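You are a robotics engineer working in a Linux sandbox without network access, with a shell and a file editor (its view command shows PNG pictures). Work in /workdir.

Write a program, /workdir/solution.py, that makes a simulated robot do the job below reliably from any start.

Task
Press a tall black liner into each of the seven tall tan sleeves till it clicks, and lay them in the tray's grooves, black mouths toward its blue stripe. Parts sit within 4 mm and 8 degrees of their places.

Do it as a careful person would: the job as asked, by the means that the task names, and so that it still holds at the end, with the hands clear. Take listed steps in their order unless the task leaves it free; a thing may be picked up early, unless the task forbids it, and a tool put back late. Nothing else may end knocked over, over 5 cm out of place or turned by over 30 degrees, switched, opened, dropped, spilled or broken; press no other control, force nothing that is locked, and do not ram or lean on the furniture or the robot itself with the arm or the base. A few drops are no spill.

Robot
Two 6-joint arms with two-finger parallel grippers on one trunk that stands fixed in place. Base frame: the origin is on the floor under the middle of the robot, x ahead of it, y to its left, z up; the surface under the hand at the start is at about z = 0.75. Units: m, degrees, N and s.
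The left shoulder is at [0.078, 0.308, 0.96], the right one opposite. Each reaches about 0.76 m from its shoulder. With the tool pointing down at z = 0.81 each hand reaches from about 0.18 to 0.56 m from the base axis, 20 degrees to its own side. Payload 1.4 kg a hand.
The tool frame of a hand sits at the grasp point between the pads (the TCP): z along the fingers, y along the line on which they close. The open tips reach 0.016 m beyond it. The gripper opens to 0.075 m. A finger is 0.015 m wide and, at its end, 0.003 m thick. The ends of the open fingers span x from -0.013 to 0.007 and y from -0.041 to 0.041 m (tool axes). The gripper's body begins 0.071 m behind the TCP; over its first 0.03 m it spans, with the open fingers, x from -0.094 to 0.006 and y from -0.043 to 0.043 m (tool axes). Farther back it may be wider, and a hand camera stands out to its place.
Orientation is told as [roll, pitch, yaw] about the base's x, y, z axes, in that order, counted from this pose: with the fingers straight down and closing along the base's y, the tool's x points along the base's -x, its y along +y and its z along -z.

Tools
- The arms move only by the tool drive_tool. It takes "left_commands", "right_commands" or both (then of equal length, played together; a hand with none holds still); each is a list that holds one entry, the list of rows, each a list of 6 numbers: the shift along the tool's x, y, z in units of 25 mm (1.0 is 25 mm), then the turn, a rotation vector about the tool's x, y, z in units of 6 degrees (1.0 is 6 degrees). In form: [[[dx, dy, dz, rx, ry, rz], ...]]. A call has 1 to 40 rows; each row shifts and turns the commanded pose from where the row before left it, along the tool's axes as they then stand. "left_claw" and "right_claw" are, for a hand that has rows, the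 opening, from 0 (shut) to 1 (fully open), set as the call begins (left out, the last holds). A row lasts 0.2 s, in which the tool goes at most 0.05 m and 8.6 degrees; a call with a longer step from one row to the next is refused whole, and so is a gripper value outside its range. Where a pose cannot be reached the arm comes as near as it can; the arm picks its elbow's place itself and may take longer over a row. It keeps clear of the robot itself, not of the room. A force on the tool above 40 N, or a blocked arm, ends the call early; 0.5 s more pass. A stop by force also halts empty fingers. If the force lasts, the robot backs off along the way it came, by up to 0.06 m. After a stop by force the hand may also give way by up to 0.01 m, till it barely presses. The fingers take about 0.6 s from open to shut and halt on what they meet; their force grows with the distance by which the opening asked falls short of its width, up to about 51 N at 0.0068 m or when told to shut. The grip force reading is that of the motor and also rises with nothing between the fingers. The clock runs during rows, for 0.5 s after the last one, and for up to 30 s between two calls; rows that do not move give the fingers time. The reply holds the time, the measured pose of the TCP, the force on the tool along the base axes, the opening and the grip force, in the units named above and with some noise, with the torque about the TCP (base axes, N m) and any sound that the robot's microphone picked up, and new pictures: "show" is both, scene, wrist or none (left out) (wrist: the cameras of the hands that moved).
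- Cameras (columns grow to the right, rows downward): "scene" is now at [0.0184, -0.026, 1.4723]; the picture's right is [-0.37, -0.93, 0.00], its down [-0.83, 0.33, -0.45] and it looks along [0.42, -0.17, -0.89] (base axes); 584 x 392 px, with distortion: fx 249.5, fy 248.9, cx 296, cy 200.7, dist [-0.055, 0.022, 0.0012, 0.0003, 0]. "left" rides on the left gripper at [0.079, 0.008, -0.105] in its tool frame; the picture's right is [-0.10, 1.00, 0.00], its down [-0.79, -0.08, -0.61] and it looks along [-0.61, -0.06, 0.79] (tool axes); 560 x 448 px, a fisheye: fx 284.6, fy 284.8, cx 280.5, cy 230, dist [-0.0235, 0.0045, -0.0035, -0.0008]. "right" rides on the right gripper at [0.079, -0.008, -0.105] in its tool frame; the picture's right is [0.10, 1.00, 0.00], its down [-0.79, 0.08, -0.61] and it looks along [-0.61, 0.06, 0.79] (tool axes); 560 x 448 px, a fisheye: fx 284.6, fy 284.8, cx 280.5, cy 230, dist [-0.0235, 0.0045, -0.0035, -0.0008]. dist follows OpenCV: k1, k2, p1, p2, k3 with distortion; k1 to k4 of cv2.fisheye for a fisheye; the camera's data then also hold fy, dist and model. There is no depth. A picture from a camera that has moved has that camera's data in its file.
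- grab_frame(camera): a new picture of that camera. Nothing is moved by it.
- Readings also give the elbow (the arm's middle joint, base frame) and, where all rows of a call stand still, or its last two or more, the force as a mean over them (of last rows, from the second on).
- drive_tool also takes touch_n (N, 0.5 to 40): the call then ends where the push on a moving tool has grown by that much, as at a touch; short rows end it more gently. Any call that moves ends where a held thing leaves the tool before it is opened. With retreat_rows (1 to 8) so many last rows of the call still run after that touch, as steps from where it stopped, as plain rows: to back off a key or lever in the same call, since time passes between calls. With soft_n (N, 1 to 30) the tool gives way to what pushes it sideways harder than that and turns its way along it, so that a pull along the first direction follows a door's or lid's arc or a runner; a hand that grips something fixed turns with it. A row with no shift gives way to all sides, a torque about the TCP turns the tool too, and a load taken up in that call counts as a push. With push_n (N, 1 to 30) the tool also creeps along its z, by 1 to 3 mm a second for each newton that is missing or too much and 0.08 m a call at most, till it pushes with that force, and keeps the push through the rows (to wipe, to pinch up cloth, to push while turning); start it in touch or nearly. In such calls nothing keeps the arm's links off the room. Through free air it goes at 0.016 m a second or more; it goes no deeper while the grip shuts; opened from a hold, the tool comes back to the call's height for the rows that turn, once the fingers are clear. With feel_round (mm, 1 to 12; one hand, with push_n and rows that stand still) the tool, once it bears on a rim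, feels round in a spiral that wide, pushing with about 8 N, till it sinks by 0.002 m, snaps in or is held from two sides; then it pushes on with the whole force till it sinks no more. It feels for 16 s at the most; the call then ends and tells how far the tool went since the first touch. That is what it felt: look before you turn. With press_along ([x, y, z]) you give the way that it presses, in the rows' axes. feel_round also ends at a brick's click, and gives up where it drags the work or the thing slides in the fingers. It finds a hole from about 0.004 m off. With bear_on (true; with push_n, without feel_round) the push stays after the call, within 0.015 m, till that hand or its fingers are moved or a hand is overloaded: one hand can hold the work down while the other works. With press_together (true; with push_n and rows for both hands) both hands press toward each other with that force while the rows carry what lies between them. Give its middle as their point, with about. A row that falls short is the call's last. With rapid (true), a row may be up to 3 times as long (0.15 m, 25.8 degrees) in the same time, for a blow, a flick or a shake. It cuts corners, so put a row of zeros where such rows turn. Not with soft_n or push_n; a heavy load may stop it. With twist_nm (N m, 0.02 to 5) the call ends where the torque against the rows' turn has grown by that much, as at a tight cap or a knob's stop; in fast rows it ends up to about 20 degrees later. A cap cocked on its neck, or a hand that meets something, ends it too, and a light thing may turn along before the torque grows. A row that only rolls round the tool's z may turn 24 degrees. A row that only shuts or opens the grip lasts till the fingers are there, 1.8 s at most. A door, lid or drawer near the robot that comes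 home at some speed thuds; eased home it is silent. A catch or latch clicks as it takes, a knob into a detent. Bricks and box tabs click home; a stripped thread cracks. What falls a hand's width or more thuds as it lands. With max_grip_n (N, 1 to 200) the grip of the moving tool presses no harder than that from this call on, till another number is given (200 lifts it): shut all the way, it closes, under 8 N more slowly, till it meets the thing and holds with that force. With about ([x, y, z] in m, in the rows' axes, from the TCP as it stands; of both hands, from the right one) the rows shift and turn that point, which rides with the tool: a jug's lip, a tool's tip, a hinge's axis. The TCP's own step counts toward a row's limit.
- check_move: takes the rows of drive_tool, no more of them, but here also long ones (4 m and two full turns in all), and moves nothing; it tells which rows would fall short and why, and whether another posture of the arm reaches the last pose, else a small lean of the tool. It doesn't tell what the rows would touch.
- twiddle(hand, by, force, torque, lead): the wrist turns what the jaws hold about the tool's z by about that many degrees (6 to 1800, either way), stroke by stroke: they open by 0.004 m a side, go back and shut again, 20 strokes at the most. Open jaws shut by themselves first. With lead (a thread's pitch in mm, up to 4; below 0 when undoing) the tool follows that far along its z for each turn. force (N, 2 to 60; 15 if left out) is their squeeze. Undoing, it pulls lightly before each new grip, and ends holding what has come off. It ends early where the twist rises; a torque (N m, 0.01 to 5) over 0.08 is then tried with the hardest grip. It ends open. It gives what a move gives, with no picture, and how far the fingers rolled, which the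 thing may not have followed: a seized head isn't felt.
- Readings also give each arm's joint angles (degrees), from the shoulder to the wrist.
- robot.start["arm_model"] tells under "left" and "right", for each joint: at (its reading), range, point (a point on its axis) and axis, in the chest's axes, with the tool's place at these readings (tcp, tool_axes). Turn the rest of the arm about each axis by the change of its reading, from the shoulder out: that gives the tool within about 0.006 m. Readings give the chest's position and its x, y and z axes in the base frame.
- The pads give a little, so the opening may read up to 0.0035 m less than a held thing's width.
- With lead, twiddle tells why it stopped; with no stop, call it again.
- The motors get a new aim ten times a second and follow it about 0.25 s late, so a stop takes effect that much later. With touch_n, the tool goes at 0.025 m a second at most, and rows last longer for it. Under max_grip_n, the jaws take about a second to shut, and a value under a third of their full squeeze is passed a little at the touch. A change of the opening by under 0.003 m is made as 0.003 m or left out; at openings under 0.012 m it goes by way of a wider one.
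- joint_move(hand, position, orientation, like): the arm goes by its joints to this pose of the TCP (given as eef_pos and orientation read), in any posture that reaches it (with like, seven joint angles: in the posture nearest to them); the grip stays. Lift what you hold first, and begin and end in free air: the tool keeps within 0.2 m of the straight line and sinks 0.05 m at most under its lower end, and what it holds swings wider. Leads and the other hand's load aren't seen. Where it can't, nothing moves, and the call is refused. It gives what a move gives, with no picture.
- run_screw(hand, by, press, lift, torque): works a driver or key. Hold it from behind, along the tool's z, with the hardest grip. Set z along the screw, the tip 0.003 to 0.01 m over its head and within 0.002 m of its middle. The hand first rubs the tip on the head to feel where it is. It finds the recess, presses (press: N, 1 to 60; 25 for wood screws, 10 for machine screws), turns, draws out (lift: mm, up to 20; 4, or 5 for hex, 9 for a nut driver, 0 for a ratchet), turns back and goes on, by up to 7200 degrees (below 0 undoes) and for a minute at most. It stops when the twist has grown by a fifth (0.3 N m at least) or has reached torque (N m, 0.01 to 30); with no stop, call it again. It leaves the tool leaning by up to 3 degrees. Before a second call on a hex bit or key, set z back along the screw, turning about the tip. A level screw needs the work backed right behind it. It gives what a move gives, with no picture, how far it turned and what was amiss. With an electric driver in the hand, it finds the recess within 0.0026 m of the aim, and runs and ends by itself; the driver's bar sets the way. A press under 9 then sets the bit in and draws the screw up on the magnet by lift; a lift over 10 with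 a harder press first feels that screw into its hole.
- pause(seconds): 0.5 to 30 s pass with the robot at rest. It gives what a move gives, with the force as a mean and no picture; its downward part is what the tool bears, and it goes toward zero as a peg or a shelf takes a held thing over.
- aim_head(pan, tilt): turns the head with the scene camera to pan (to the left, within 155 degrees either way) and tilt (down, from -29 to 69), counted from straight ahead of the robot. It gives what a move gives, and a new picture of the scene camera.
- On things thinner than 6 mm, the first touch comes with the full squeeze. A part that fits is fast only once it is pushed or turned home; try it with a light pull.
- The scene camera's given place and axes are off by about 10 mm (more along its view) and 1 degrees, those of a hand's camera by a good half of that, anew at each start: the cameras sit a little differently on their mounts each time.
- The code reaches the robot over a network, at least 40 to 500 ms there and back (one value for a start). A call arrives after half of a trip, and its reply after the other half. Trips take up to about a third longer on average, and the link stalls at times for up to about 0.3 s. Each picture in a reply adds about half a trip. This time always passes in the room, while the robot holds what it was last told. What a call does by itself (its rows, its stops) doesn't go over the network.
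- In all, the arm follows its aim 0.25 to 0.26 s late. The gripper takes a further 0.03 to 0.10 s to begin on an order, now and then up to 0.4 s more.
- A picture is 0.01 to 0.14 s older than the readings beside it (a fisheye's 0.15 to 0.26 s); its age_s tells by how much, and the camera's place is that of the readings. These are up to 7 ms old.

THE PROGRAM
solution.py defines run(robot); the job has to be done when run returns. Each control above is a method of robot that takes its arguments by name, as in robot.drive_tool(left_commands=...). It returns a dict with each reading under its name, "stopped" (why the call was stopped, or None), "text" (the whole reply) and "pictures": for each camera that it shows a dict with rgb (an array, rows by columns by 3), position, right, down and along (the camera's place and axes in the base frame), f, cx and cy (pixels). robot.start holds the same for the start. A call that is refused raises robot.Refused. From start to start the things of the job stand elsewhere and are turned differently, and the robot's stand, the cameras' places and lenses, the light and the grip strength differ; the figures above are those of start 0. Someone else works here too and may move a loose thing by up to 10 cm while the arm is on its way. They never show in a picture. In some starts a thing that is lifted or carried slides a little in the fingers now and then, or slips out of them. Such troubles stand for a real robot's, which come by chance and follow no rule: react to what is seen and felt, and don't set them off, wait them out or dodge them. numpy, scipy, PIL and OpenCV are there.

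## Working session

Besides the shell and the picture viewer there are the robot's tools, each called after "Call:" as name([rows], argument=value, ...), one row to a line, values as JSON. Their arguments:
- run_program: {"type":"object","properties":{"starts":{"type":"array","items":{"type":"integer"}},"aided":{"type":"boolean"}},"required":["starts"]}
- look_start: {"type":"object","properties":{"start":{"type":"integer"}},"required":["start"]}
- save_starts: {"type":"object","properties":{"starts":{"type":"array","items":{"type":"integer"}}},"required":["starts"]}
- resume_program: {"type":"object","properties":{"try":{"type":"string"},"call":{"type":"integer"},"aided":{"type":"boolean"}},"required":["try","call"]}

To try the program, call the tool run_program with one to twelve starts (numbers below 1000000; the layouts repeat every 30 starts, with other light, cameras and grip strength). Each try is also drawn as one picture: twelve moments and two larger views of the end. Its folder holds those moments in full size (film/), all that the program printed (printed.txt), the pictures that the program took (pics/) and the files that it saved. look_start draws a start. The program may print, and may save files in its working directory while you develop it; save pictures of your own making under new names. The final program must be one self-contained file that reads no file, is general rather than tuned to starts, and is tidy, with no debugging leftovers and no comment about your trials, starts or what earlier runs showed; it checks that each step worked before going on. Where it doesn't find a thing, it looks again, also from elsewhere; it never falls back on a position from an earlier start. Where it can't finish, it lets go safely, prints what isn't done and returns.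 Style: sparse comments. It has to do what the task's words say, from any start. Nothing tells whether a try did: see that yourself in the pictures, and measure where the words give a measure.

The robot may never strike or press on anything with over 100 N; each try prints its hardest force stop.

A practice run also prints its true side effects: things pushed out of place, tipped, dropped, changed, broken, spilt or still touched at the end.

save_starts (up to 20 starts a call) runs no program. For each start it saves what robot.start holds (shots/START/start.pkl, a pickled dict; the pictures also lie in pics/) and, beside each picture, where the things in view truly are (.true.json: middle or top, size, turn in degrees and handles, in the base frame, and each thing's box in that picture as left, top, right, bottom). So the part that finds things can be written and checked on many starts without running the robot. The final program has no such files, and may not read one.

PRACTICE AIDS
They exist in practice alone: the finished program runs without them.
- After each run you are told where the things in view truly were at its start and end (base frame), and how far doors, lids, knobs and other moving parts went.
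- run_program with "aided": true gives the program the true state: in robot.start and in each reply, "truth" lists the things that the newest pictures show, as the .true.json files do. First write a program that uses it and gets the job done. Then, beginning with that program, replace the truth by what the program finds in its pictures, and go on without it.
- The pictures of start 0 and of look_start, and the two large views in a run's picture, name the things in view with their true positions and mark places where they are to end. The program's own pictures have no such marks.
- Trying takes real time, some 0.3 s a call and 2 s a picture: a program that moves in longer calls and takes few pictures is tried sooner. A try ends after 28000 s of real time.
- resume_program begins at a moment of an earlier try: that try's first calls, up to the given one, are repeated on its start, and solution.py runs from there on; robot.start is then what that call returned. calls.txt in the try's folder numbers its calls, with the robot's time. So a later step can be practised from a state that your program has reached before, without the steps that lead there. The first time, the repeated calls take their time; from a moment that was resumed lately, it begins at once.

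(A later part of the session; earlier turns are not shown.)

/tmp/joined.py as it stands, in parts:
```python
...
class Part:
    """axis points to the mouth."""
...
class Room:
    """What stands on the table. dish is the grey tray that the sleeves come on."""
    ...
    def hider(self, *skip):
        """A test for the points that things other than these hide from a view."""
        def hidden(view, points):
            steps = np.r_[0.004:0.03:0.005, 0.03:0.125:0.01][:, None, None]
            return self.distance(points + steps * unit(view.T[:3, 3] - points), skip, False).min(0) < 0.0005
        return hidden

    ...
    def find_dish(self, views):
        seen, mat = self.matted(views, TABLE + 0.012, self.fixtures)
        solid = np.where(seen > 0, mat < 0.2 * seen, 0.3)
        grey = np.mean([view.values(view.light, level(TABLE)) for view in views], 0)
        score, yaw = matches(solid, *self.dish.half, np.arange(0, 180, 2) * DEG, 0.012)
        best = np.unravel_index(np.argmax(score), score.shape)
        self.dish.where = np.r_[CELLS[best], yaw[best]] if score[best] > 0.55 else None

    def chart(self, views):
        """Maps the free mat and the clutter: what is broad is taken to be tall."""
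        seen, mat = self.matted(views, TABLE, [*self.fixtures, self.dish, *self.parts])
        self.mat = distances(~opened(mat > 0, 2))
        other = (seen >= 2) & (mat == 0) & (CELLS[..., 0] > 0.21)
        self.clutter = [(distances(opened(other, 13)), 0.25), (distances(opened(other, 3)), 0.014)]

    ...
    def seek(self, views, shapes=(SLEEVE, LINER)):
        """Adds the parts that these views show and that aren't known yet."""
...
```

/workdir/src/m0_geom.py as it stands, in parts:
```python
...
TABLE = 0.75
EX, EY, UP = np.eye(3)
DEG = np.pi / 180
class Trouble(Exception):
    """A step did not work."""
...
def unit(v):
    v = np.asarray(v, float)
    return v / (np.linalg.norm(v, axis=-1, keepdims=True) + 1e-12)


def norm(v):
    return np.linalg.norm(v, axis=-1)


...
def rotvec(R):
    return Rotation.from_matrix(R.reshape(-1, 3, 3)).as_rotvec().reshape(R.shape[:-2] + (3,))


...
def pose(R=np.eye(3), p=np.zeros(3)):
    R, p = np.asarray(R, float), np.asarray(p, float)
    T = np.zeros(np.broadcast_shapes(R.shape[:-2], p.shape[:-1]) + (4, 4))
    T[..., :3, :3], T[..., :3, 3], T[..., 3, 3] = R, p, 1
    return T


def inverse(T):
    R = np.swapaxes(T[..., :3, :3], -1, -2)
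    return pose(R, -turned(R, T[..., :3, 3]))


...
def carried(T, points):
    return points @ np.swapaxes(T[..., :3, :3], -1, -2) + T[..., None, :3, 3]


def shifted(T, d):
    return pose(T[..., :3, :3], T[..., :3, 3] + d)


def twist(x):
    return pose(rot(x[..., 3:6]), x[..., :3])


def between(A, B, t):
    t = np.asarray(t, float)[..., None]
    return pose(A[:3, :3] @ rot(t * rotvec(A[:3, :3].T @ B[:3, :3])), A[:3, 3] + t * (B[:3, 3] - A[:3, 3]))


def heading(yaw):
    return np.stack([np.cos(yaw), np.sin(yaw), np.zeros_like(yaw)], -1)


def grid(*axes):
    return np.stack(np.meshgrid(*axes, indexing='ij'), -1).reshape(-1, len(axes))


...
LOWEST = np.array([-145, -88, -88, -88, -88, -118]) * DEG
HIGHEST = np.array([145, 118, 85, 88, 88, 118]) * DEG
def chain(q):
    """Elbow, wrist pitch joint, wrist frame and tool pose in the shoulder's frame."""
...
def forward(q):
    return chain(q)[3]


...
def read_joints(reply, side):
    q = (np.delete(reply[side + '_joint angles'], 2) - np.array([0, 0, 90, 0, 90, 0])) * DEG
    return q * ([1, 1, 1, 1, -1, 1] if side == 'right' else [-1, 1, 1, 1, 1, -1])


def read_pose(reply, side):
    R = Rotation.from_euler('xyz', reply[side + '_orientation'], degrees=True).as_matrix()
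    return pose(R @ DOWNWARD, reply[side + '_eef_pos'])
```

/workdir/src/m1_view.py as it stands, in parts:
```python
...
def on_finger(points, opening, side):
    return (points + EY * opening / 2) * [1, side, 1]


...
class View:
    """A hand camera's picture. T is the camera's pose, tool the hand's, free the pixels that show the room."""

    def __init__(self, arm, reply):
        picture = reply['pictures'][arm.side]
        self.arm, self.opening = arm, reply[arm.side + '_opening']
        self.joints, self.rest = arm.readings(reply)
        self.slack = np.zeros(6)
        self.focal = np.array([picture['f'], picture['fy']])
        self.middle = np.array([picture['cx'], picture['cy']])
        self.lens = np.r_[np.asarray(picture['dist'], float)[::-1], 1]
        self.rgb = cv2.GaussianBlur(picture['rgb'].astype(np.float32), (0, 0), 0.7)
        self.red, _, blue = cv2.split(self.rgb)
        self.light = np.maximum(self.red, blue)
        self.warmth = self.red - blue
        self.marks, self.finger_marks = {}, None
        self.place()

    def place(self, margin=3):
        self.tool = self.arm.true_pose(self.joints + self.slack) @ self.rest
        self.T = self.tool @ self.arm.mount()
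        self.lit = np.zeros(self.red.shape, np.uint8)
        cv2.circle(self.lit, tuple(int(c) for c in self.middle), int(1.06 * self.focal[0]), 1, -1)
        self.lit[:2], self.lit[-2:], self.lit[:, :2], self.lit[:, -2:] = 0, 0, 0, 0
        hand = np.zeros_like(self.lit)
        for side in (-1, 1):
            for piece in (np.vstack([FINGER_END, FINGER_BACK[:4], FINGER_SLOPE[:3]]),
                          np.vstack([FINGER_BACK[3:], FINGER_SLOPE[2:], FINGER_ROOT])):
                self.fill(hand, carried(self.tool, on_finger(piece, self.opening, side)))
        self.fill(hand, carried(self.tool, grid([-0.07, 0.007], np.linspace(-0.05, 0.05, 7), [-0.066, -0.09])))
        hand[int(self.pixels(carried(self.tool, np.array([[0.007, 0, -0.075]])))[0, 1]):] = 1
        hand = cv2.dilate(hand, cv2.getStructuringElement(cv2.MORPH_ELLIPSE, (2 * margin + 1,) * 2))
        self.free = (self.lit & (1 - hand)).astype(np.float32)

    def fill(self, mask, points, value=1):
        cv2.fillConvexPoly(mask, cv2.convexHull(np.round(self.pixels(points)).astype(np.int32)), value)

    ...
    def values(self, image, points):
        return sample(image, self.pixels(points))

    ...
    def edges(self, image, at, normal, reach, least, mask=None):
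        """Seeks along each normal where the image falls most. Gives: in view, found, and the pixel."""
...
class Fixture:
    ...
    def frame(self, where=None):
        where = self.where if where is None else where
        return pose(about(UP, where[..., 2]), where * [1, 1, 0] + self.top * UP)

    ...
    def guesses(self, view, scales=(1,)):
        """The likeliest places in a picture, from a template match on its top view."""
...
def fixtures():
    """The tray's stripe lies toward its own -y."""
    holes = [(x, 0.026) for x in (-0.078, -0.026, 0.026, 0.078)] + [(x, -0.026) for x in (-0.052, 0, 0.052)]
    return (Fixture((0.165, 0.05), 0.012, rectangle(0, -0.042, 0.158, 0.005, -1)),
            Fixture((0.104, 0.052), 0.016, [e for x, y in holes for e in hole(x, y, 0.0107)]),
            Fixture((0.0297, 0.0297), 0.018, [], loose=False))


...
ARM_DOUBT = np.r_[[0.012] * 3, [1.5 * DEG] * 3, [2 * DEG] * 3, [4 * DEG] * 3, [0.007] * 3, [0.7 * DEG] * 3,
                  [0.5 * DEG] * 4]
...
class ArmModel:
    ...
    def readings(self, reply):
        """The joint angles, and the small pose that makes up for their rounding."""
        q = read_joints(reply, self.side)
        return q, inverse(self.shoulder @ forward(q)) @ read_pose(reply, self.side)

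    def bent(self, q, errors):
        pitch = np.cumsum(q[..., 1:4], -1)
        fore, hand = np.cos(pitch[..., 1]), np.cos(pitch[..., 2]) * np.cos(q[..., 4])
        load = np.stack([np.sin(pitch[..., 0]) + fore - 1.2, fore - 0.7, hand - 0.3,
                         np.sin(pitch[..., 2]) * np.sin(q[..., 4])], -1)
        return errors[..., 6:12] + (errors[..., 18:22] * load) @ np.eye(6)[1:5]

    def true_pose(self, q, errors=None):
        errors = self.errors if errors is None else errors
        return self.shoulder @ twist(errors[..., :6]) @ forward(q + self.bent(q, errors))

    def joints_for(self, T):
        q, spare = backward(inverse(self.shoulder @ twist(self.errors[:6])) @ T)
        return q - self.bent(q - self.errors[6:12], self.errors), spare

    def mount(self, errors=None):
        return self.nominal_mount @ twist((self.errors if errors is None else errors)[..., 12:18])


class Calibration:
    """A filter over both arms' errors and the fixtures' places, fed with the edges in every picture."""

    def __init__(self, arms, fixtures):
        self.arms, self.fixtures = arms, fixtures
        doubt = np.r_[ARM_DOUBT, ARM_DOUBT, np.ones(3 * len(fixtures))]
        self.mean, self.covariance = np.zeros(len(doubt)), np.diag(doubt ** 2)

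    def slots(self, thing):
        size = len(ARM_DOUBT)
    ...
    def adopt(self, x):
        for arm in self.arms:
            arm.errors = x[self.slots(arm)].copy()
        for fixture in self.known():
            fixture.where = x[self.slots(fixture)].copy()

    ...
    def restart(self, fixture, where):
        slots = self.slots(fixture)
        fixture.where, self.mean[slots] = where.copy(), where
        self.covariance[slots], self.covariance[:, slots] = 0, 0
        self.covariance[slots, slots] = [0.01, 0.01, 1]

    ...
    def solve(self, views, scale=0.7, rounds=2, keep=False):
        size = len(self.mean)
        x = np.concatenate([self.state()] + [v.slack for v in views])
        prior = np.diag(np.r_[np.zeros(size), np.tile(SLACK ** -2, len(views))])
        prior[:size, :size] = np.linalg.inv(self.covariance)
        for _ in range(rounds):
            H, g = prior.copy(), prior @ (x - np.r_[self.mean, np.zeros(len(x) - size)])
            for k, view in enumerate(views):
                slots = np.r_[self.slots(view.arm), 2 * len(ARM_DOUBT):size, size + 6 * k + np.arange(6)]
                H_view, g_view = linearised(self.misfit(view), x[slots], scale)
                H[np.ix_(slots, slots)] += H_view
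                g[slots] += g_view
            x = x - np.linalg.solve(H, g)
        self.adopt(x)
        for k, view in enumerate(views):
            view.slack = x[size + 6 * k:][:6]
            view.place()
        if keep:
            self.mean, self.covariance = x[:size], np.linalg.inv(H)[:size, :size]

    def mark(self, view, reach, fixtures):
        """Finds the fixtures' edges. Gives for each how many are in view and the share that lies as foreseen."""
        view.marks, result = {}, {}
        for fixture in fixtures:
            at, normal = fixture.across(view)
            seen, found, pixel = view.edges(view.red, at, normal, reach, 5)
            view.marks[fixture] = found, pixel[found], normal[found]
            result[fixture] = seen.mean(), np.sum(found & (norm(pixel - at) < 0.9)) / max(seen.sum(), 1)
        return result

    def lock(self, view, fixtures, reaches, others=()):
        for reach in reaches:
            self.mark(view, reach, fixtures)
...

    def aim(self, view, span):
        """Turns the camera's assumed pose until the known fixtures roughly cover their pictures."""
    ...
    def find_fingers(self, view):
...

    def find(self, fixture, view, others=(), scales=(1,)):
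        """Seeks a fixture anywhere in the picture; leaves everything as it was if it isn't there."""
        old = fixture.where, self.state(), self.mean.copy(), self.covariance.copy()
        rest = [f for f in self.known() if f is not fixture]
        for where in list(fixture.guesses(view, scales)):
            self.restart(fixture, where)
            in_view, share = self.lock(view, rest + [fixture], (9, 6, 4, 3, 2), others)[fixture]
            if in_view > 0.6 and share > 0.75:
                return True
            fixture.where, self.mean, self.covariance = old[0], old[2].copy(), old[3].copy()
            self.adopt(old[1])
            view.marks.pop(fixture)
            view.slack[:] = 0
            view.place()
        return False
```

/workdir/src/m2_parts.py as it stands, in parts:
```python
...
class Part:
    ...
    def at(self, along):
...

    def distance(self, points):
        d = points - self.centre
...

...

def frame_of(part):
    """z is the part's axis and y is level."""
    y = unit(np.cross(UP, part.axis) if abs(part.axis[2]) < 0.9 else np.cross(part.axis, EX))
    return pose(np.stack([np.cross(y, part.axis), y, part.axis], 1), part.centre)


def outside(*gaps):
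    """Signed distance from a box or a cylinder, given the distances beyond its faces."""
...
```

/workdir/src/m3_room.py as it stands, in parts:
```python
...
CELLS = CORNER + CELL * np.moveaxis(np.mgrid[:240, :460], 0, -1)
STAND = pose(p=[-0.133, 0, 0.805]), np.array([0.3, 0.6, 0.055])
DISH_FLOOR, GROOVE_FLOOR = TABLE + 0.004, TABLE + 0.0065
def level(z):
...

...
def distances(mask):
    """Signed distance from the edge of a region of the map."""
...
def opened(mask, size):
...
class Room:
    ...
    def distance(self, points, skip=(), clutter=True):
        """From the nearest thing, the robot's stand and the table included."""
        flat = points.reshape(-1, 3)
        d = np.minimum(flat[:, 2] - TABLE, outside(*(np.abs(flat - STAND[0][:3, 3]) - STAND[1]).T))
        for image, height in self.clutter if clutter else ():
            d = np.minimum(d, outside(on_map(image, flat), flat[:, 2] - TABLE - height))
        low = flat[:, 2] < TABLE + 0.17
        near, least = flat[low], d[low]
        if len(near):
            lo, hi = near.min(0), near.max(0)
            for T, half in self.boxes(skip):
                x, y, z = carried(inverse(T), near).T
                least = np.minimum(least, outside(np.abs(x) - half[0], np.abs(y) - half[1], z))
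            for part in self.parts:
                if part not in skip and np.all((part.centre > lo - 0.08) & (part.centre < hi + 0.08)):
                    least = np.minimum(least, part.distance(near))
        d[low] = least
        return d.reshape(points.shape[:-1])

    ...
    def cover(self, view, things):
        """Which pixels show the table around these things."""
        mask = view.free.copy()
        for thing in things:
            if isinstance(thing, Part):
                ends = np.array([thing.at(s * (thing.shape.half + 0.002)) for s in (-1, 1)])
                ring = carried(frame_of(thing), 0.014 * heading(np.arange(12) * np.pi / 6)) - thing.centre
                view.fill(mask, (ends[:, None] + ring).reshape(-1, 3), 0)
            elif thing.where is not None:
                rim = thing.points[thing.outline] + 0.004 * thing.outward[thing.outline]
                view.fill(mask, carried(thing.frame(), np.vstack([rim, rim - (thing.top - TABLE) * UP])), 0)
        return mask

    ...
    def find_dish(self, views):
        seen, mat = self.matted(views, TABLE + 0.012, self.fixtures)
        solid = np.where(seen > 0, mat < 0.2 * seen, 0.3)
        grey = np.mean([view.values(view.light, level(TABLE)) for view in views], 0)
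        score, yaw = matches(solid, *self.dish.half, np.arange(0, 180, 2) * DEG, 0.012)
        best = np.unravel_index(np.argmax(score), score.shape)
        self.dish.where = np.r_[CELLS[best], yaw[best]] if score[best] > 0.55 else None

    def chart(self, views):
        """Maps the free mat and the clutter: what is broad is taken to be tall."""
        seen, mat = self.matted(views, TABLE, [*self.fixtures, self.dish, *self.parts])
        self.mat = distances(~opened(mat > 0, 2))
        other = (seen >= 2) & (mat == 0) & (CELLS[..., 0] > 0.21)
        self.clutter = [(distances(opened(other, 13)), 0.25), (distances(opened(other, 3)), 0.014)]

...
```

View /workdir/view/a.png

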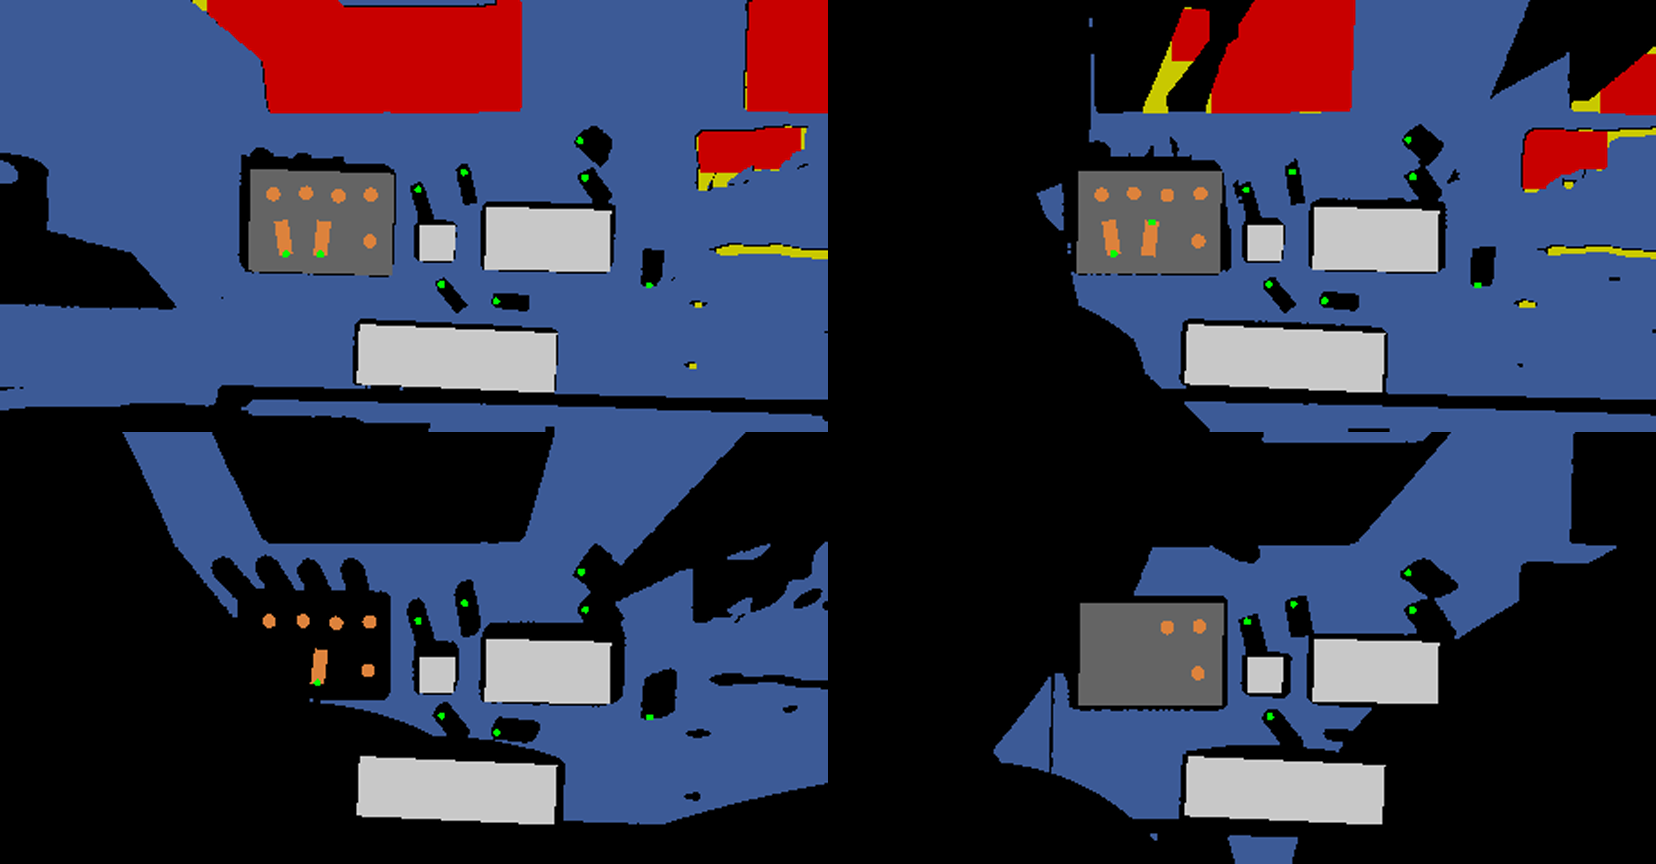

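```bash
cd /workdir; cat > src/m4_arm.py <<'EOF'


# ---------------------------------------------------------------- moving an arm

JAW = 0.075
HOVER = 0.045


def finger_points():
    """Points on one finger's surface, y counted from its inner face."""
    rows = []
    for z in (16, 12, 8, 4, 0, -5, -10, -17, -24, -31, -40, -50, -62):
        back = np.interp(-z, [-16, 0, 30, 38, 45, 50], [-4, -19, -46, -62, -80, -96])
        thick = np.interp(-z, [-16, 0, 10, 20, 30, 55], [3, 5.7, 7.5, 11, 16, 25])
        rows += [(x, thick, z) for x in np.linspace(back, 7, int(np.ceil((7 - back) / 13)) + 1)] + [(back, 0, z), (7, 0, z)]
    return np.array(rows) / 1000


FINGER = finger_points()
HOUSING = np.vstack([np.c_[grid([-88, -58, -28, 2], [-37, -12, 12, 37], [-72, -84]), np.full(32, 9)],
                     [[-83, y, -97, 15] for y in (-15, 15)], [[-44, 0, z, 34] for z in (-110, -138, -166)],
                     [[x, 0, -115, 12] for x in (5, 25, 45, 65)]]) / 1000


def rest_rows(count):
    return [[0.0] * 6] * count


class Arm(ArmModel):
    """held is the part between the fingers, in the tool's frame."""

    def __init__(self, robot, side, room):
        super().__init__(robot.start, side)
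        self.robot, self.room, self.reply = robot, room, robot.start
        self.other, self.held, self.slack = None, None, np.zeros(6)

    def joints(self):
        return read_joints(self.reply, self.side)

    def opening(self):
        return self.reply[self.side + '_opening']

    def tool(self):
        q, rest = self.readings(self.reply)
        return self.true_pose(q + self.slack) @ rest

    def links(self, q):
        """Spheres round the arm above the hand."""
        elbow, pitch, wrist, _ = chain(q + self.bent(q, self.errors))
        ends = np.stack([0 * elbow, elbow, pitch, wrist[..., :3, 3]], -2)
        centres = np.array([np.interp(np.r_[0.4:2:0.17, 2, 2.5], range(4), w) for w in np.eye(4)]).T @ ends
        return carried(self.shoulder @ twist(self.errors[:6]), centres), np.full(centres.shape[-2], 0.045)

    def hand(self, opening):
        """Spheres round the hand, in the tool's frame; the fingertips get the least margin."""
        fingers = np.vstack([on_finger(FINGER, opening, side) for side in (-1, 1)])
        lens = self.mount()[:3, 3] - 0.004 * self.mount()[:3, 2]
        return np.vstack([fingers, HOUSING[:, :3], lens]), np.r_[0.0016 - 0.04 * fingers[:, 2], HOUSING[:, 3], 0.021]

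    def bulk(self):
        """A few large spheres round the whole arm as it stands."""
        centres, radii = self.links(self.joints())
        hand = np.array([[0, 0, -5, 45], [-15, 0, -55, 62], [-65, 0, -70, 60], [-44, 0, -125, 42], [-44, 0, -170, 42],
                         [30, 0, -115, 22], [60, 0, -115, 22], [86, 0, -114, 26]]) / 1000
        return np.vstack([centres, carried(self.tool(), hand[:, :3])]), np.r_[radii, hand[:, 3]]

    def gaps(self, q, opening, skip=(), load=None, other=True):
        """For each posture, how far each sphere of the arm is from touching something."""
        points, radii = self.hand(opening)
        if load:
            points = np.vstack([points, load.at(np.linspace(-1, 1, 5)[:, None] * (load.shape.half - 0.008))])
            radii = np.r_[radii, np.full(5, 0.012)]
        hand, (links, thick) = carried(self.true_pose(q), points), self.links(q)
        spheres = np.concatenate([hand, links], -2)
        gaps = self.room.distance(spheres, skip)
        as_read = carried(self.shoulder @ forward(q), points)
        pedestal = outside(np.hypot(hand[..., 0] - 0.06, np.abs(hand[..., 1]) - 0.3) - 0.06, hand[..., 2] - 1.01)
        stand = outside(as_read[..., 0] - STAND_FRONT, as_read[..., 2] - STAND_TOP)
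        gaps[..., :len(points)] = np.minimum(gaps[..., :len(points)], np.minimum(stand - 0.002, pedestal))
        if other:
            centres, sizes = self.other.bulk()
            coarse = spheres[..., ::3, :]
            gaps[..., ::3] = np.minimum(gaps[..., ::3], np.min(norm(coarse[..., None, :] - centres) - sizes, -1) - 0.01)
        return gaps - np.r_[radii, thick]

    def strain(self, T):
        """Joint angles for tool poses, and a cost that grows toward the limits of the arm."""
        q, spare = self.joints_for(T)
        room = np.minimum(q - LOWEST, HIGHEST - q) - np.array([2, 2, 2, 2.5, 8, 3]) * DEG
        cost = 0.5 * np.exp(-np.maximum(room, 0) / (6 * DEG)).sum(-1) + np.exp(-np.maximum(spare, 0) / 0.012)
        return q, np.where((room.min(-1) > 0) & (spare > 0.005), cost, np.inf)

    def appraise(self, T, opening, skip=(), rise=HOVER):
        """What it costs to take up these tool poses from above; infinite where that can't be done."""
        q, cost = self.strain(T)
        cost = (cost + self.strain(shifted(T, rise * UP))[1]) / 2
        corners = carried(T, np.array([[-0.096, 0, -0.05], [0.086, 0, -0.114], [-0.044, 0, -0.166]]))
        ok = np.isfinite(cost) & (corners[..., 2].min(-1) > TABLE + 0.005)
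        gaps = self.gaps(q[ok], opening, skip, other=False)
        crowding = np.exp(-np.maximum(gaps, 0) / 0.003).sum(-1)
        cost[ok] += np.where(gaps.min(-1, initial=1) > 0, 0.3 * np.log1p(crowding) + 0.3 * crowding.clip(0, 50) ** 0.5, np.inf)
        return np.where(ok, cost, np.inf)

    def call(self, rows, claw=None, **options):
        if claw is not None:
            options[self.side + '_claw'] = float(np.clip(claw / JAW, 0, 1))
        self.reply = self.other.reply = self.robot.drive_tool(**{self.side + '_commands': [rows]}, **options)
        return self.reply

    def follow(self, way, pace=1.0, rest=0, **options):
        """Runs through joint angles, easing in and out. Gives the reason if it was stopped."""
        way = np.vstack([self.joints(), way])
        fine = np.linspace(0, len(way) - 1, 16 * len(way))
        dense = np.stack([np.interp(fine, range(len(way)), w) for w in way.T], 1)
        steps = inverse(forward(dense[:-1])) @ forward(dense[1:])
        effort = np.r_[0, np.cumsum(np.maximum(norm(steps[:, :3, 3]) / 0.04, norm(rotvec(steps[:, :3, :3])) / (8 * DEG)))]
        count = int(np.ceil(1.6 * effort[-1] / pace + 1e-6))
        marks = effort[-1] * (1 - np.cos(np.pi * np.arange(1, count + 1) / count)) / 2
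        poses = self.shoulder @ forward(np.stack([np.interp(marks, effort, d) for d in dense.T], 1))
        steps = inverse(np.concatenate([[read_pose(self.reply, self.side)], poses[:-1]])) @ poses
        rows = np.c_[steps[:, :3, 3] / 0.025, rotvec(steps[:, :3, :3]) / (6 * DEG)].tolist() + rest_rows(rest)
        show = options.pop('show', None)
        for k in range(0, len(rows), 40):
            last = {'show': show} if show and k + 40 >= len(rows) else {}
            if self.call(rows[k:k + 40], **options, **last)['stopped']:
                return self.reply['stopped']

    def line(self, T, pace=0.5, **options):
        poses = between(self.tool(), T, np.linspace(0, 1, 6)[1:])
        return self.follow(self.joints_for(poses)[0] - self.slack, pace, **options)

    def off(self, T, point=np.zeros(3)):
        """How far a point on the tool is from where the pose would put it."""
        return (carried(T, point[None]) - carried(self.tool(), point[None]))[0]

    def settle(self, T, tolerance, pace=0.5, tries=4, **options):
        for _ in range(tries):
            stopped = self.line(T, pace, rest=1, **options)
            if stopped or norm(self.off(T)) < tolerance:
                return stopped

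    def route(self, goal, opening, rng):
        """Joint angles that lead to the goal clear of everything."""
        start = self.joints()

        def raised(q, rise):
            return np.clip(self.joints_for(shifted(self.true_pose(q), rise * UP))[0], LOWEST + 0.02, HIGHEST - 0.02)

        def judge(way):
            way = np.array([start, *way, goal])
            length = norm(np.diff(way, axis=0) * [0.45, 0.4, 0.3, 0.2, 0.15, 0.08])
            marks, covered = np.linspace(0, length.sum(), int(length.sum() / 0.012) + 3), np.r_[0, np.cumsum(length)]
            gap = self.gaps(np.stack([np.interp(marks, covered, w) for w in way.T], 1), opening, load=self.held).min(-1)
            wanted = np.minimum(0.02, np.minimum(gap[0] + 0.25 * marks, gap[-1] + 0.25 * marks[::-1]))
            if gap.min() < min(0.002, gap[0] - 0.001, gap[-1] - 0.001):
                return np.inf, 1
            lack = np.maximum(wanted - gap - 0.002, 0).max()
            return length.sum() + 60 * lack, lack

        ways = [[]] + [[raised(start, a), raised(goal, b)] for a, b in ((0.03, 0.03), (0.06, 0.06), (0.11, 0.11))]
        best = np.inf, None
        for k in range(60):
            if k < len(ways):
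                way = ways[k]
            else:
                middle = (start + goal) / 2 + rng.normal([0, -0.3, 0, 0, 0, 0], 0.25)
                way = [raised(start, rng.uniform(0.01, 0.1)), np.clip(middle, LOWEST + 0.1, HIGHEST - 0.1),
                       raised(goal, rng.uniform(0.01, 0.1))]
            cost, lack = judge(way)
            if cost < best[0]:
                best = cost, way
            if lack < 0.001 or (k > 15 and best[1] is not None):
                break
        if best[1] is None:
            raise Trouble(f'no clear way for the {self.side} arm')
        return [*best[1], goal]
EOF
python - <<'EOF'
p='/workdir/src/m3_room.py'; s=open(p).read()
s=s.replace("STAND = pose(p=[-0.133, 0, 0.805]), np.array([0.3, 0.6, 0.055])","STAND_FRONT, STAND_TOP = 0.166, 0.86")
s=s.replace("outside(*(np.abs(flat - STAND[0][:3, 3]) - STAND[1]).T))","outside(flat[:, 0] - STAND_FRONT - 0.002, flat[:, 2] - STAND_TOP))")
s=s.replace("        grey = np.mean([view.values(view.light, level(TABLE)) for view in views], 0)\n","")
s=s.replace("""        self.clutter = [(distances(opened(other, 13)), 0.25), (distances(opened(other, 3)), 0.014)]""",
"""        tall = opened(other, 13) | opened((mat == 0) & (CELLS[..., 0] > 0.56), 35)
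        self.clutter = [(distances(tall), 0.25), (distances(opened(other, 3)), 0.014)]""")
open(p,'w').write(s)
p='/workdir/src/m1_view.py'; s=open(p).read()
s=s.replace("""        self.marks, self.finger_marks = {}, None
""","""        self.marks, self.finger_marks = {}, None
        self.in_the_way = in_the_way
""")
s=s.replace("def __init__(self, arm, reply):","def __init__(self, arm, reply, in_the_way=((), ())):")
s=s.replace("""        hand = cv2.dilate(hand""","""        for centre, radius in zip(*self.in_the_way):
            ray = unit(centre - self.T[:3, 3])
            if ray @ self.T[:3, 2] > 0.2:
                ring = heading(np.arange(12) * np.pi / 6) @ frame_of(ray)[:3, :3].T
                self.fill(hand, centre + radius * ring)
        hand = cv2.dilate(hand""")
s=s.replace("""    def mark(self, view, reach, fixtures):""","""    def doubt(self, arm, q):
        \"\"\"How far off the things in a picture may appear at these joint angles (m).\"\"\"
        slots, size = self.slots(arm), len(ARM_DOUBT)
        errors = arm.errors + np.vstack([np.zeros(size), 1e-6 * np.eye(size)])
        spots = carried(arm.true_pose(q[..., None, :], errors) @ arm.mount(errors), 0.12 * np.array([[-1, -1, 2], [1, -1, 2]]))
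        J = (spots[..., 1:, :, :] - spots[..., :1, :, :]).reshape(q.shape[:-1] + (size, 6)) / 1e-6
        known = [s for f in self.known()[:1] for s in self.slots(f)[:2]]
        covariance = self.latest[np.ix_(slots, slots)]
        if known:
            link = self.latest[np.ix_(slots, known)]
            covariance = covariance - link @ np.linalg.solve(self.latest[np.ix_(known, known)], link.T)
        return np.sqrt(np.einsum('...ik,ij,...jk->...', J, covariance, J) / 2)

    def mark(self, view, reach, fixtures):""")
s=s.replace("""        if keep:
            self.mean, self.covariance = x[:size], np.linalg.inv(H)[:size, :size]""","""        self.latest = np.linalg.inv(H)[:size, :size]
        if keep:
            self.mean, self.covariance = x[:size], self.latest.copy()""")
s=s.replace("""np.zeros(len(doubt)), np.diag(doubt ** 2)
""","""np.zeros(len(doubt)), np.diag(doubt ** 2)
        self.latest = self.covariance.copy()
""")
open(p,'w').write(s)
p='/workdir/src/m2_parts.py'; s=open(p).read()
s=s.replace('''def frame_of(part):
    """z is the part's axis and y is level."""
    y = unit(np.cross(UP, part.axis) if abs(part.axis[2]) < 0.9 else np.cross(part.axis, EX))
    return pose(np.stack([np.cross(y, part.axis), y, part.axis], 1), part.centre)


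''','')
open(p,'w').write(s)
p='/workdir/src/m0_geom.py'; s=open(p).read()
s=s.replace('''def grid(*axes):''','''def frame_of(axis, centre=np.zeros(3)):
    """A pose with z along the axis; unless that is steep, y is level and x points up."""
    y = unit(np.cross(axis, UP if abs(axis[2]) < 0.9 else EX))
    return pose(np.stack([np.cross(y, axis), y, axis], 1), centre)


def grid(*axes):''')
open(p,'w').write(s)
p='/workdir/src/m3_room.py'; s=open(p).read()
s=s.replace("ring = carried(frame_of(thing), 0.014 * heading(np.arange(12) * np.pi / 6)) - thing.centre","ring = carried(frame_of(thing.axis), 0.014 * heading(np.arange(12) * np.pi / 6))")
open(p,'w').write(s)
EOF
python - <<'EOF'
import pickle,numpy as np
for s in range(0,40,3):
    d=pickle.load(open(f'/workdir/shots/{s}/start.pkl','rb')); print(s,d['right_eef_pos'],d['left_eef_pos'],d['right_orientation'],d['left_orientation'],d['chest position'],d['chest axes'][0])
EOF
```

```text
0 [0.2982, -0.1509, 0.967] [0.2863, 0.4272, 0.9643] [0.5, -0.2, 0.0] [0.8, -0.2, 0.2] [0.0001, 0.0, 0.96] [1.0, -0.0002, 0.0]
3 [0.3172, -0.234, 0.9653] [0.3, 0.3999, 0.9628] [0.3, -0.2, 0.1] [0.7, 0.1, 0.1] [0.0001, -0.0001, 0.96] [1.0, -0.0002, 0.0]
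6 [0.3047, -0.1341, 0.9657] [0.2545, 0.4731, 0.9635] [0.3, 0.0, 0.2] [0.7, 0.0, 0.1] [-0.0001, 0.0, 0.96] [1.0, -0.0002, 0.0]
9 [0.297, -0.1513, 0.9654] [0.2829, 0.4289, 0.9616] [0.4, -0.1, 0.2] [0.6, 0.2, 0.0] [0.0, -0.0, 0.9599] [1.0, -0.0002, 0.0]
12 [0.3161, -0.2369, 1.0187] [0.2843, 0.4298, 0.963] [0.2, -0.2, -0.1] [0.7, -0.1, 0.2] [0.0, 0.0001, 0.96] [1.0, -0.0002, 0.0]
15 [0.2982, -0.1505, 0.9666] [0.2575, 0.4713, 1.0087] [0.4, -0.2, 0.0] [0.9, -0.1, 0.1] [0.0, 0.0001, 0.9601] [1.0, -0.0002, 0.0]
18 [0.3102, -0.1208, 0.9654] [0.2836, 0.1772, 1.013] [0.4, 0.1, 0.2] [-0.2, -0.1, 0.0] [-0.0, 0.0, 0.9599] [1.0, -0.0002, 0.0]
21 [0.2644, -0.0783, 1.0238] [0.2589, 0.4678, 0.966] [0.3, -0.7, 0.0] [0.7, -0.2, 0.2] [-0.0002, 0.0001, 0.96] [1.0, -0.0002, 0.0]
24 [0.2578, -0.4691, 1.0093] [0.2679, 0.4581, 0.9993] [-0.7, -0.1, -0.2] [0.8, 0.1, 0.1] [-0.0002, 0.0, 0.96] [1.0, -0.0002, 0.0]
27 [0.327, -0.222, 0.9959] [0.2806, 0.4364, 0.9645] [0.4, -0.5, 0.1] [0.9, -0.2, 0.2] [-0.0001, 0.0001, 0.9599] [1.0, -0.0002, 0.0]
30 [0.2947, -0.1575, 0.9968] [0.2868, 0.4283, 1.0128] [0.4, -0.1, 0.0] [0.8, -0.2, 0.3] [0.0001, 0.0, 0.9599] [1.0, -0.0002, 0.0]
33 [0.3081, -0.246, 1.0088] [0.3, 0.3998, 0.9629] [0.2, -0.1, 0.1] [0.7, 0.1, 0.1] [0.0002, 0.0002, 0.9599] [1.0, -0.0002, 0.0]
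36 [0.2694, -0.4523, 0.9639] [0.2537, 0.4725, 0.9631] [-0.5, 0.2, -0.1] [0.6, 0.1, 0.1] [-0.0001, 0.0002, 0.96] [1.0, 0.0, 0.0]
39 [0.2794, -0.1834, 1.0105] [0.2819, 0.4282, 0.9612] [0.4, -0.2, 0.0] [0.5, 0.4, 0.0] [0.0001, -0.0001, 0.9601] [1.0, -0.0002, 0.0]
```

```bash
cd /workdir; python - <<'EOF'
p='/workdir/src/m1_view.py'; s=open(p).read()
s=s.replace("""            seen, found, pixel = view.edges(view.red, at, normal, reach, 5)
            view.marks""","""            seen, found, pixel = view.edges(view.red, at, normal, reach, 5)
            seen &= self.clear(view, fixture)
            found &= seen
            view.marks""")
s=s.replace("""    def mark(self, view, reach, fixtures):""","""    def clear(self, view, fixture):
        \"\"\"Which of a fixture's edge points are neither hidden nor seen at a grazing angle.\"\"\"
        points = carried(fixture.frame(), fixture.points)
        return (unit(view.T[:3, 3] - points)[:, 2] > 0.25) & ~self.hider(fixture)(view, points)

    def mark(self, view, reach, fixtures):""")
s=s.replace("""    def __init__(self, arms, fixtures):
        self.arms, self.fixtures = arms, fixtures
        doubt = np.r_[ARM_DOUBT, ARM_DOUBT, np.ones(3 * len(fixtures))]""","""    def __init__(self, arms, room):
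        self.arms, self.fixtures, self.hider = arms, room.fixtures, room.hider
        doubt = np.r_[ARM_DOUBT, ARM_DOUBT, np.ones(3 * len(self.fixtures))]""")
old=s[s.index("    def find(self, fixture, view"):]
new='''    def snapshot(self, views):
        \"\"\"Gives a function that undoes what is learnt from now on.\"\"\"
        state, places = self.state(), [f.where for f in self.fixtures]
        beliefs = self.mean.copy(), self.covariance.copy(), self.latest.copy()
        fits = [(v, v.slack.copy(), dict(v.marks)) for v in views]

        def undo():
            self.adopt(state)
            self.mean, self.covariance, self.latest = (b.copy() for b in beliefs)
            for fixture, where in zip(self.fixtures, places):
                fixture.where = where
            for view, slack, marks in fits:
                view.slack, view.marks = slack.copy(), dict(marks)
                view.place()
        return undo

    def find(self, fixture, view, others=(), scales=(1,)):
        \"\"\"Seeks a fixture anywhere in the picture.\"\"\"
        undo = self.snapshot([*others, view])
        rest = [f for f in view.marks if f is not fixture]
        for where in list(fixture.guesses(view, scales)):
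            self.restart(fixture, where)
            in_view, share = self.lock(view, rest + [fixture], (9, 6, 4, 3, 2), others)[fixture]
            if in_view > 0.6 and share > 0.75:
                return True
            undo()
        return False

    def locate(self, view, others=()):
        \"\"\"Fits the view to the fixtures that it shows. Gives those that aren't where they should be.\"\"\"
        undo = self.snapshot([*others, view])
        doubt = self.doubt(view.arm, view.joints)
        shown = [f for f, (in_view, _) in self.mark(view, 2, self.known()).items() if in_view > 0.15 or doubt > 0.01]
        amiss = []
        for span in (0, 5 * DEG, 14 * DEG)[:2 + (doubt > 0.005)] if shown else ():
            if span:
                self.aim(view, span)
            result = self.lock(view, shown, (9, 6, 4, 3, 2) if doubt > 0.003 else (5, 3, 2), others)
            good = [f for f, (in_view, share) in result.items() if in_view > 0.15 and share > 0.7]
            amiss = [f for f, (in_view, share) in result.items() if in_view > 0.4 and share < 0.5 and f.loose]
            if good and (doubt < 0.005 or (not amiss and sum(result[f][0] for f in good if f.loose) > 0.55)):
                self.lock(view, good, (2,), others)
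                return amiss
            undo()
        view.marks = {}
        return amiss
'''
s=s.replace(old,new)
open(p,'w').write(s)
EOF
cat > src/m5_look.py <<'EOF'


# ---------------------------------------------------------------- looking around

BENCH = np.c_[grid(np.arange(0.2, 0.7, 0.06), np.arange(-0.54, 0.37, 0.06)), np.full(144, TABLE)]


class Team:
    """Both arms, the room and the ways to keep the picture of it true."""

    def __init__(self, robot):
        self.rng = np.random.default_rng(0)
        self.room = Room()
        self.right, self.left = self.arms = [Arm(robot, side, self.room) for side in ('right', 'left')]
        self.right.other, self.left.other = self.left, self.right
        self.calibration = Calibration(self.arms, self.room)

    def move(self, arm, q, claw=None, pace=1.0, look=False):
        arm.slack = np.zeros(6)
        way = arm.route(q, max(arm.opening(), claw or 0), self.rng)
        stopped = arm.follow(way, pace, claw=claw, **({'rest': 2, 'show': 'wrist'} if look else {}))
        if stopped:
            raise Trouble(f'the {arm.side} arm was stopped on its way: {stopped}')

    def park(self, arm):
        q = np.array([25 * arm.sign, -12, 8, 78, 0, 0]) * DEG
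        if norm(arm.joints() - q) > 0.15:
            self.move(arm, q)

    def travel(self, arm, q, **options):
        self.park(arm.other)
        self.move(arm, q, **options)

    def picture(self, arm):
        if arm.side not in arm.reply['pictures']:
            arm.call(rest_rows(2), show='wrist')
        view = View(arm, arm.reply, arm.other.bulk())
        arm.reply = dict(arm.reply, pictures={})
        return view

    def look(self, arm):
        """Takes a picture and corrects the arm's and the fixtures' places by it."""
        view, calibration = self.picture(arm), self.calibration
        for fixture in calibration.known():
            slots = calibration.slots(fixture)
            calibration.covariance[slots, slots] += fixture.loose * np.array([0.0003, 0.0003, 0.001]) ** 2
        view.amiss = [f for f in calibration.locate(view) if not calibration.find(f, view)]
        calibration.solve([view], keep=True)
        arm.slack = view.slack
        return view

    def in_sight(self, arm, q, points):
        """How well the camera shows each point from each posture, from 0 to 1."""
        tool = arm.true_pose(q)
        eye = carried(tool, arm.mount()[None, :3, 3])
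        x, y, z = np.moveaxis(carried(inverse(tool), points) - arm.mount()[:3, 3], -1, 0)
        far = norm(points - eye)
        inside = (x < 0.1 * z) & (x > -0.55 * z) & (np.abs(y) < 0.68 * far)
        return inside * np.clip(((eye - points)[..., 2] / far - 0.45) * 4, 0, 1) * np.minimum(0.3 / far, 1)

    def vantage(self, arm, points, weights, curiosity=0):
        """A posture, clear of everything, from which the camera shows the weighted points."""
        low, high = np.array([[-70, -25, -55, -10, -50, -105], [35, 65, 45, 83, 50, 105]]) * DEG
        q = self.rng.uniform(low, high, (12000, 6)) * [arm.sign, 1, 1, 1, 1, 1]
        tool = arm.true_pose(q)
        q = q[(tool[:, 2, 2] < -0.55) & (tool[:, 2, 3] > TABLE + 0.11) & (tool[:, 2, 3] < TABLE + 0.33)]
        gain = self.in_sight(arm, q, points) @ weights / np.sum(weights)
        gain -= 0.03 * norm((q - arm.joints()) * [1.5, 1, 1, 0.7, 0.7, 0.5])
        if curiosity:
            corners = [carried(f.frame(), grid(*np.outer(f.half, [-1, 1]), [0])) for f in self.calibration.known()]
            held = self.in_sight(arm, q, np.vstack(corners)).clip(0, 0.5).mean(-1) * 2
            q, gain = q[held > 0.5], (gain + 0.3 * held)[held > 0.5]
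            doubt = self.calibration.doubt(arm, q)
            gain += curiosity * (np.log(doubt) - 2 * np.log(np.maximum(doubt, 0.012)))
        for some in np.array_split(q[np.argsort(-gain)][:600], 12):
            clear = arm.gaps(some, JAW, load=arm.held, other=False).min(-1, initial=1) > 0.035
            if clear.any():
                return some[clear][0]
        raise Trouble(f'no place for the {arm.side} arm to look from')

    def calibrate(self):
        """Learns the arms' errors from a round of pictures, and gives these."""
        calibration, views, seen = self.calibration, [], np.zeros(len(BENCH))
        for arm in self.arms:
            error = inverse(arm.nominal_mount) @ calibration.find_fingers(View(arm, arm.reply))
            arm.errors[12:18] = np.r_[error[:3, 3], rotvec(error[:3, :3])]
        for arm in self.arms:
            count = 0
            for _ in range(20):
                lacking = [f for f in self.room.fixtures if f.where is None]
                if count >= 8 and not lacking:
                    break
                weights = 0.35 ** seen
                if lacking:
                    weights = (weights + 0.3) * (np.abs(BENCH[:, 1] + 0.08) < 0.3) * (BENCH[:, 0] < 0.57)
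                q = self.vantage(arm, BENCH, weights, 0 if lacking else 0.25)
                self.travel(arm, q, claw=JAW if count < 2 else 0.055, look=True)
                view = self.picture(arm)
                seen += self.in_sight(arm, q, BENCH)
                if count < 3:
                    calibration.find_fingers(view)
                calibration.locate(view, views)
                for fixture in lacking:
                    if view.marks or not calibration.known() and fixture.loose:
                        calibration.find(fixture, view, views, (1,) if view.marks else (0.88, 1, 1.12))
                if view.marks:
                    views.append(view)
                    count += 1
            else:
                raise Trouble('the tray, the rack and the nest could not be made out')
        for view in views:
            calibration.mark(view, 3, list(view.marks))
        calibration.solve(views, keep=True)
        return views
EOF
cat > dev/harness.py <<'EOF'


# ---- dev only
import pickle, time, traceback, os
np.set_printoptions(suppress=True, precision=2, linewidth=200)


class Logged:
    def __init__(self, robot, first=0):
        self.r, self.start, self.Refused, self.n = robot, robot.start, robot.Refused, first
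        self.log = [('start', {}, self.strip(robot.start))]
        self.truth = robot.start.get('truth')

    def strip(self, rep):
        return dict(rep, pictures={c: {k: v for k, v in p.items() if k != 'rgb'} for c, p in (rep.get('pictures') or {}).items()})

    def __getattr__(self, name):
        def call(**k):
            self.n += 1
            rep = getattr(self.r, name)(**k)
            self.log.append((name, k, self.strip(rep)))
            if rep.get('pictures') and 'truth' in rep: self.truth = rep['truth']
            return rep
        return call

    def save(self):
        pickle.dump(self.log, open('log.pkl', 'wb'))


def dump(team):
    P = lambda p: p and (p.shape.name, {k: v for k, v in vars(p).items() if k != 'shape'})
    C, room = team.calibration, team.room
    return dict(arms=[(a.errors, a.nominal_mount, a.slack, P(a.held), a.shoulder) for a in team.arms], C=(C.mean, C.covariance, C.latest),
                where=[f.where for f in [*room.fixtures, room.dish]], parts=[P(p) for p in room.parts], mat=room.mat, clutter=room.clutter,
                rng=team.rng.bit_generator.state)


def restore(team, d):
    def P(x):
        if not x: return None
        p = Part(globals()[x[0].upper()], x[1]['centre'], x[1]['axis']); vars(p).update(x[1]); return p
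    for a, (e, m, s, h, sh) in zip(team.arms, d['arms']): a.errors, a.nominal_mount, a.slack, a.held, a.shoulder = e, m, s, P(h), sh
    C, room = team.calibration, team.room
    C.mean, C.covariance, C.latest = d['C']
    for f, w in zip([*room.fixtures, room.dish], d['where']): f.where = w
    room.parts, room.mat, room.clutter = [P(p) for p in d['parts']], d['mat'], d['clutter']
    team.rng.bit_generator.state = d['rng']


def checkpoint(team, L):
    pickle.dump(dump(team), open(f'state{L.n}.pkl', 'wb'))
    print('checkpoint', L.n, 'clock', team.right.reply['clock'])
EOF
cat > dev/x1.py <<'EOF'


def run(robot):
    L = Logged(robot)
    try:
        team = Team(L); C = team.calibration
        views = team.calibrate()
        for v in views:
            print(v.arm.side, (v.joints / DEG).round(), {C.fixtures.index(f): np.round(r, 2).tolist() for f, r in C.mark(v, 2, C.known()).items()}, v.slack / DEG)
        for a in team.arms: print(a.errors * np.r_[[1e3] * 3, [1 / DEG] * 9, [1e3] * 3, [1 / DEG] * 7])
        room = team.room
        room.find_dish(views); room.seek(views); room.chart(views)
        print([f.where * [1e3, 1e3, 1 / DEG] for f in [*room.fixtures, room.dish]])
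        for p in room.parts: print('  ', p.shape.name, p.centre * 1e3, p.axis, round(p.sureness, 2))
        checkpoint(team, L)
    except Exception:
        traceback.print_exc()
    L.save()
    print('.' * 1600)
EOF
cat > mk.sh <<'EOF'
#!/bin/sh
cd /workdir; cat src/m*.py dev/harness.py dev/$1.py > solution.py; python -m py_compile solution.py
EOF
chmod +x mk.sh; ./mk.sh x1
```

```text
(no output)
```

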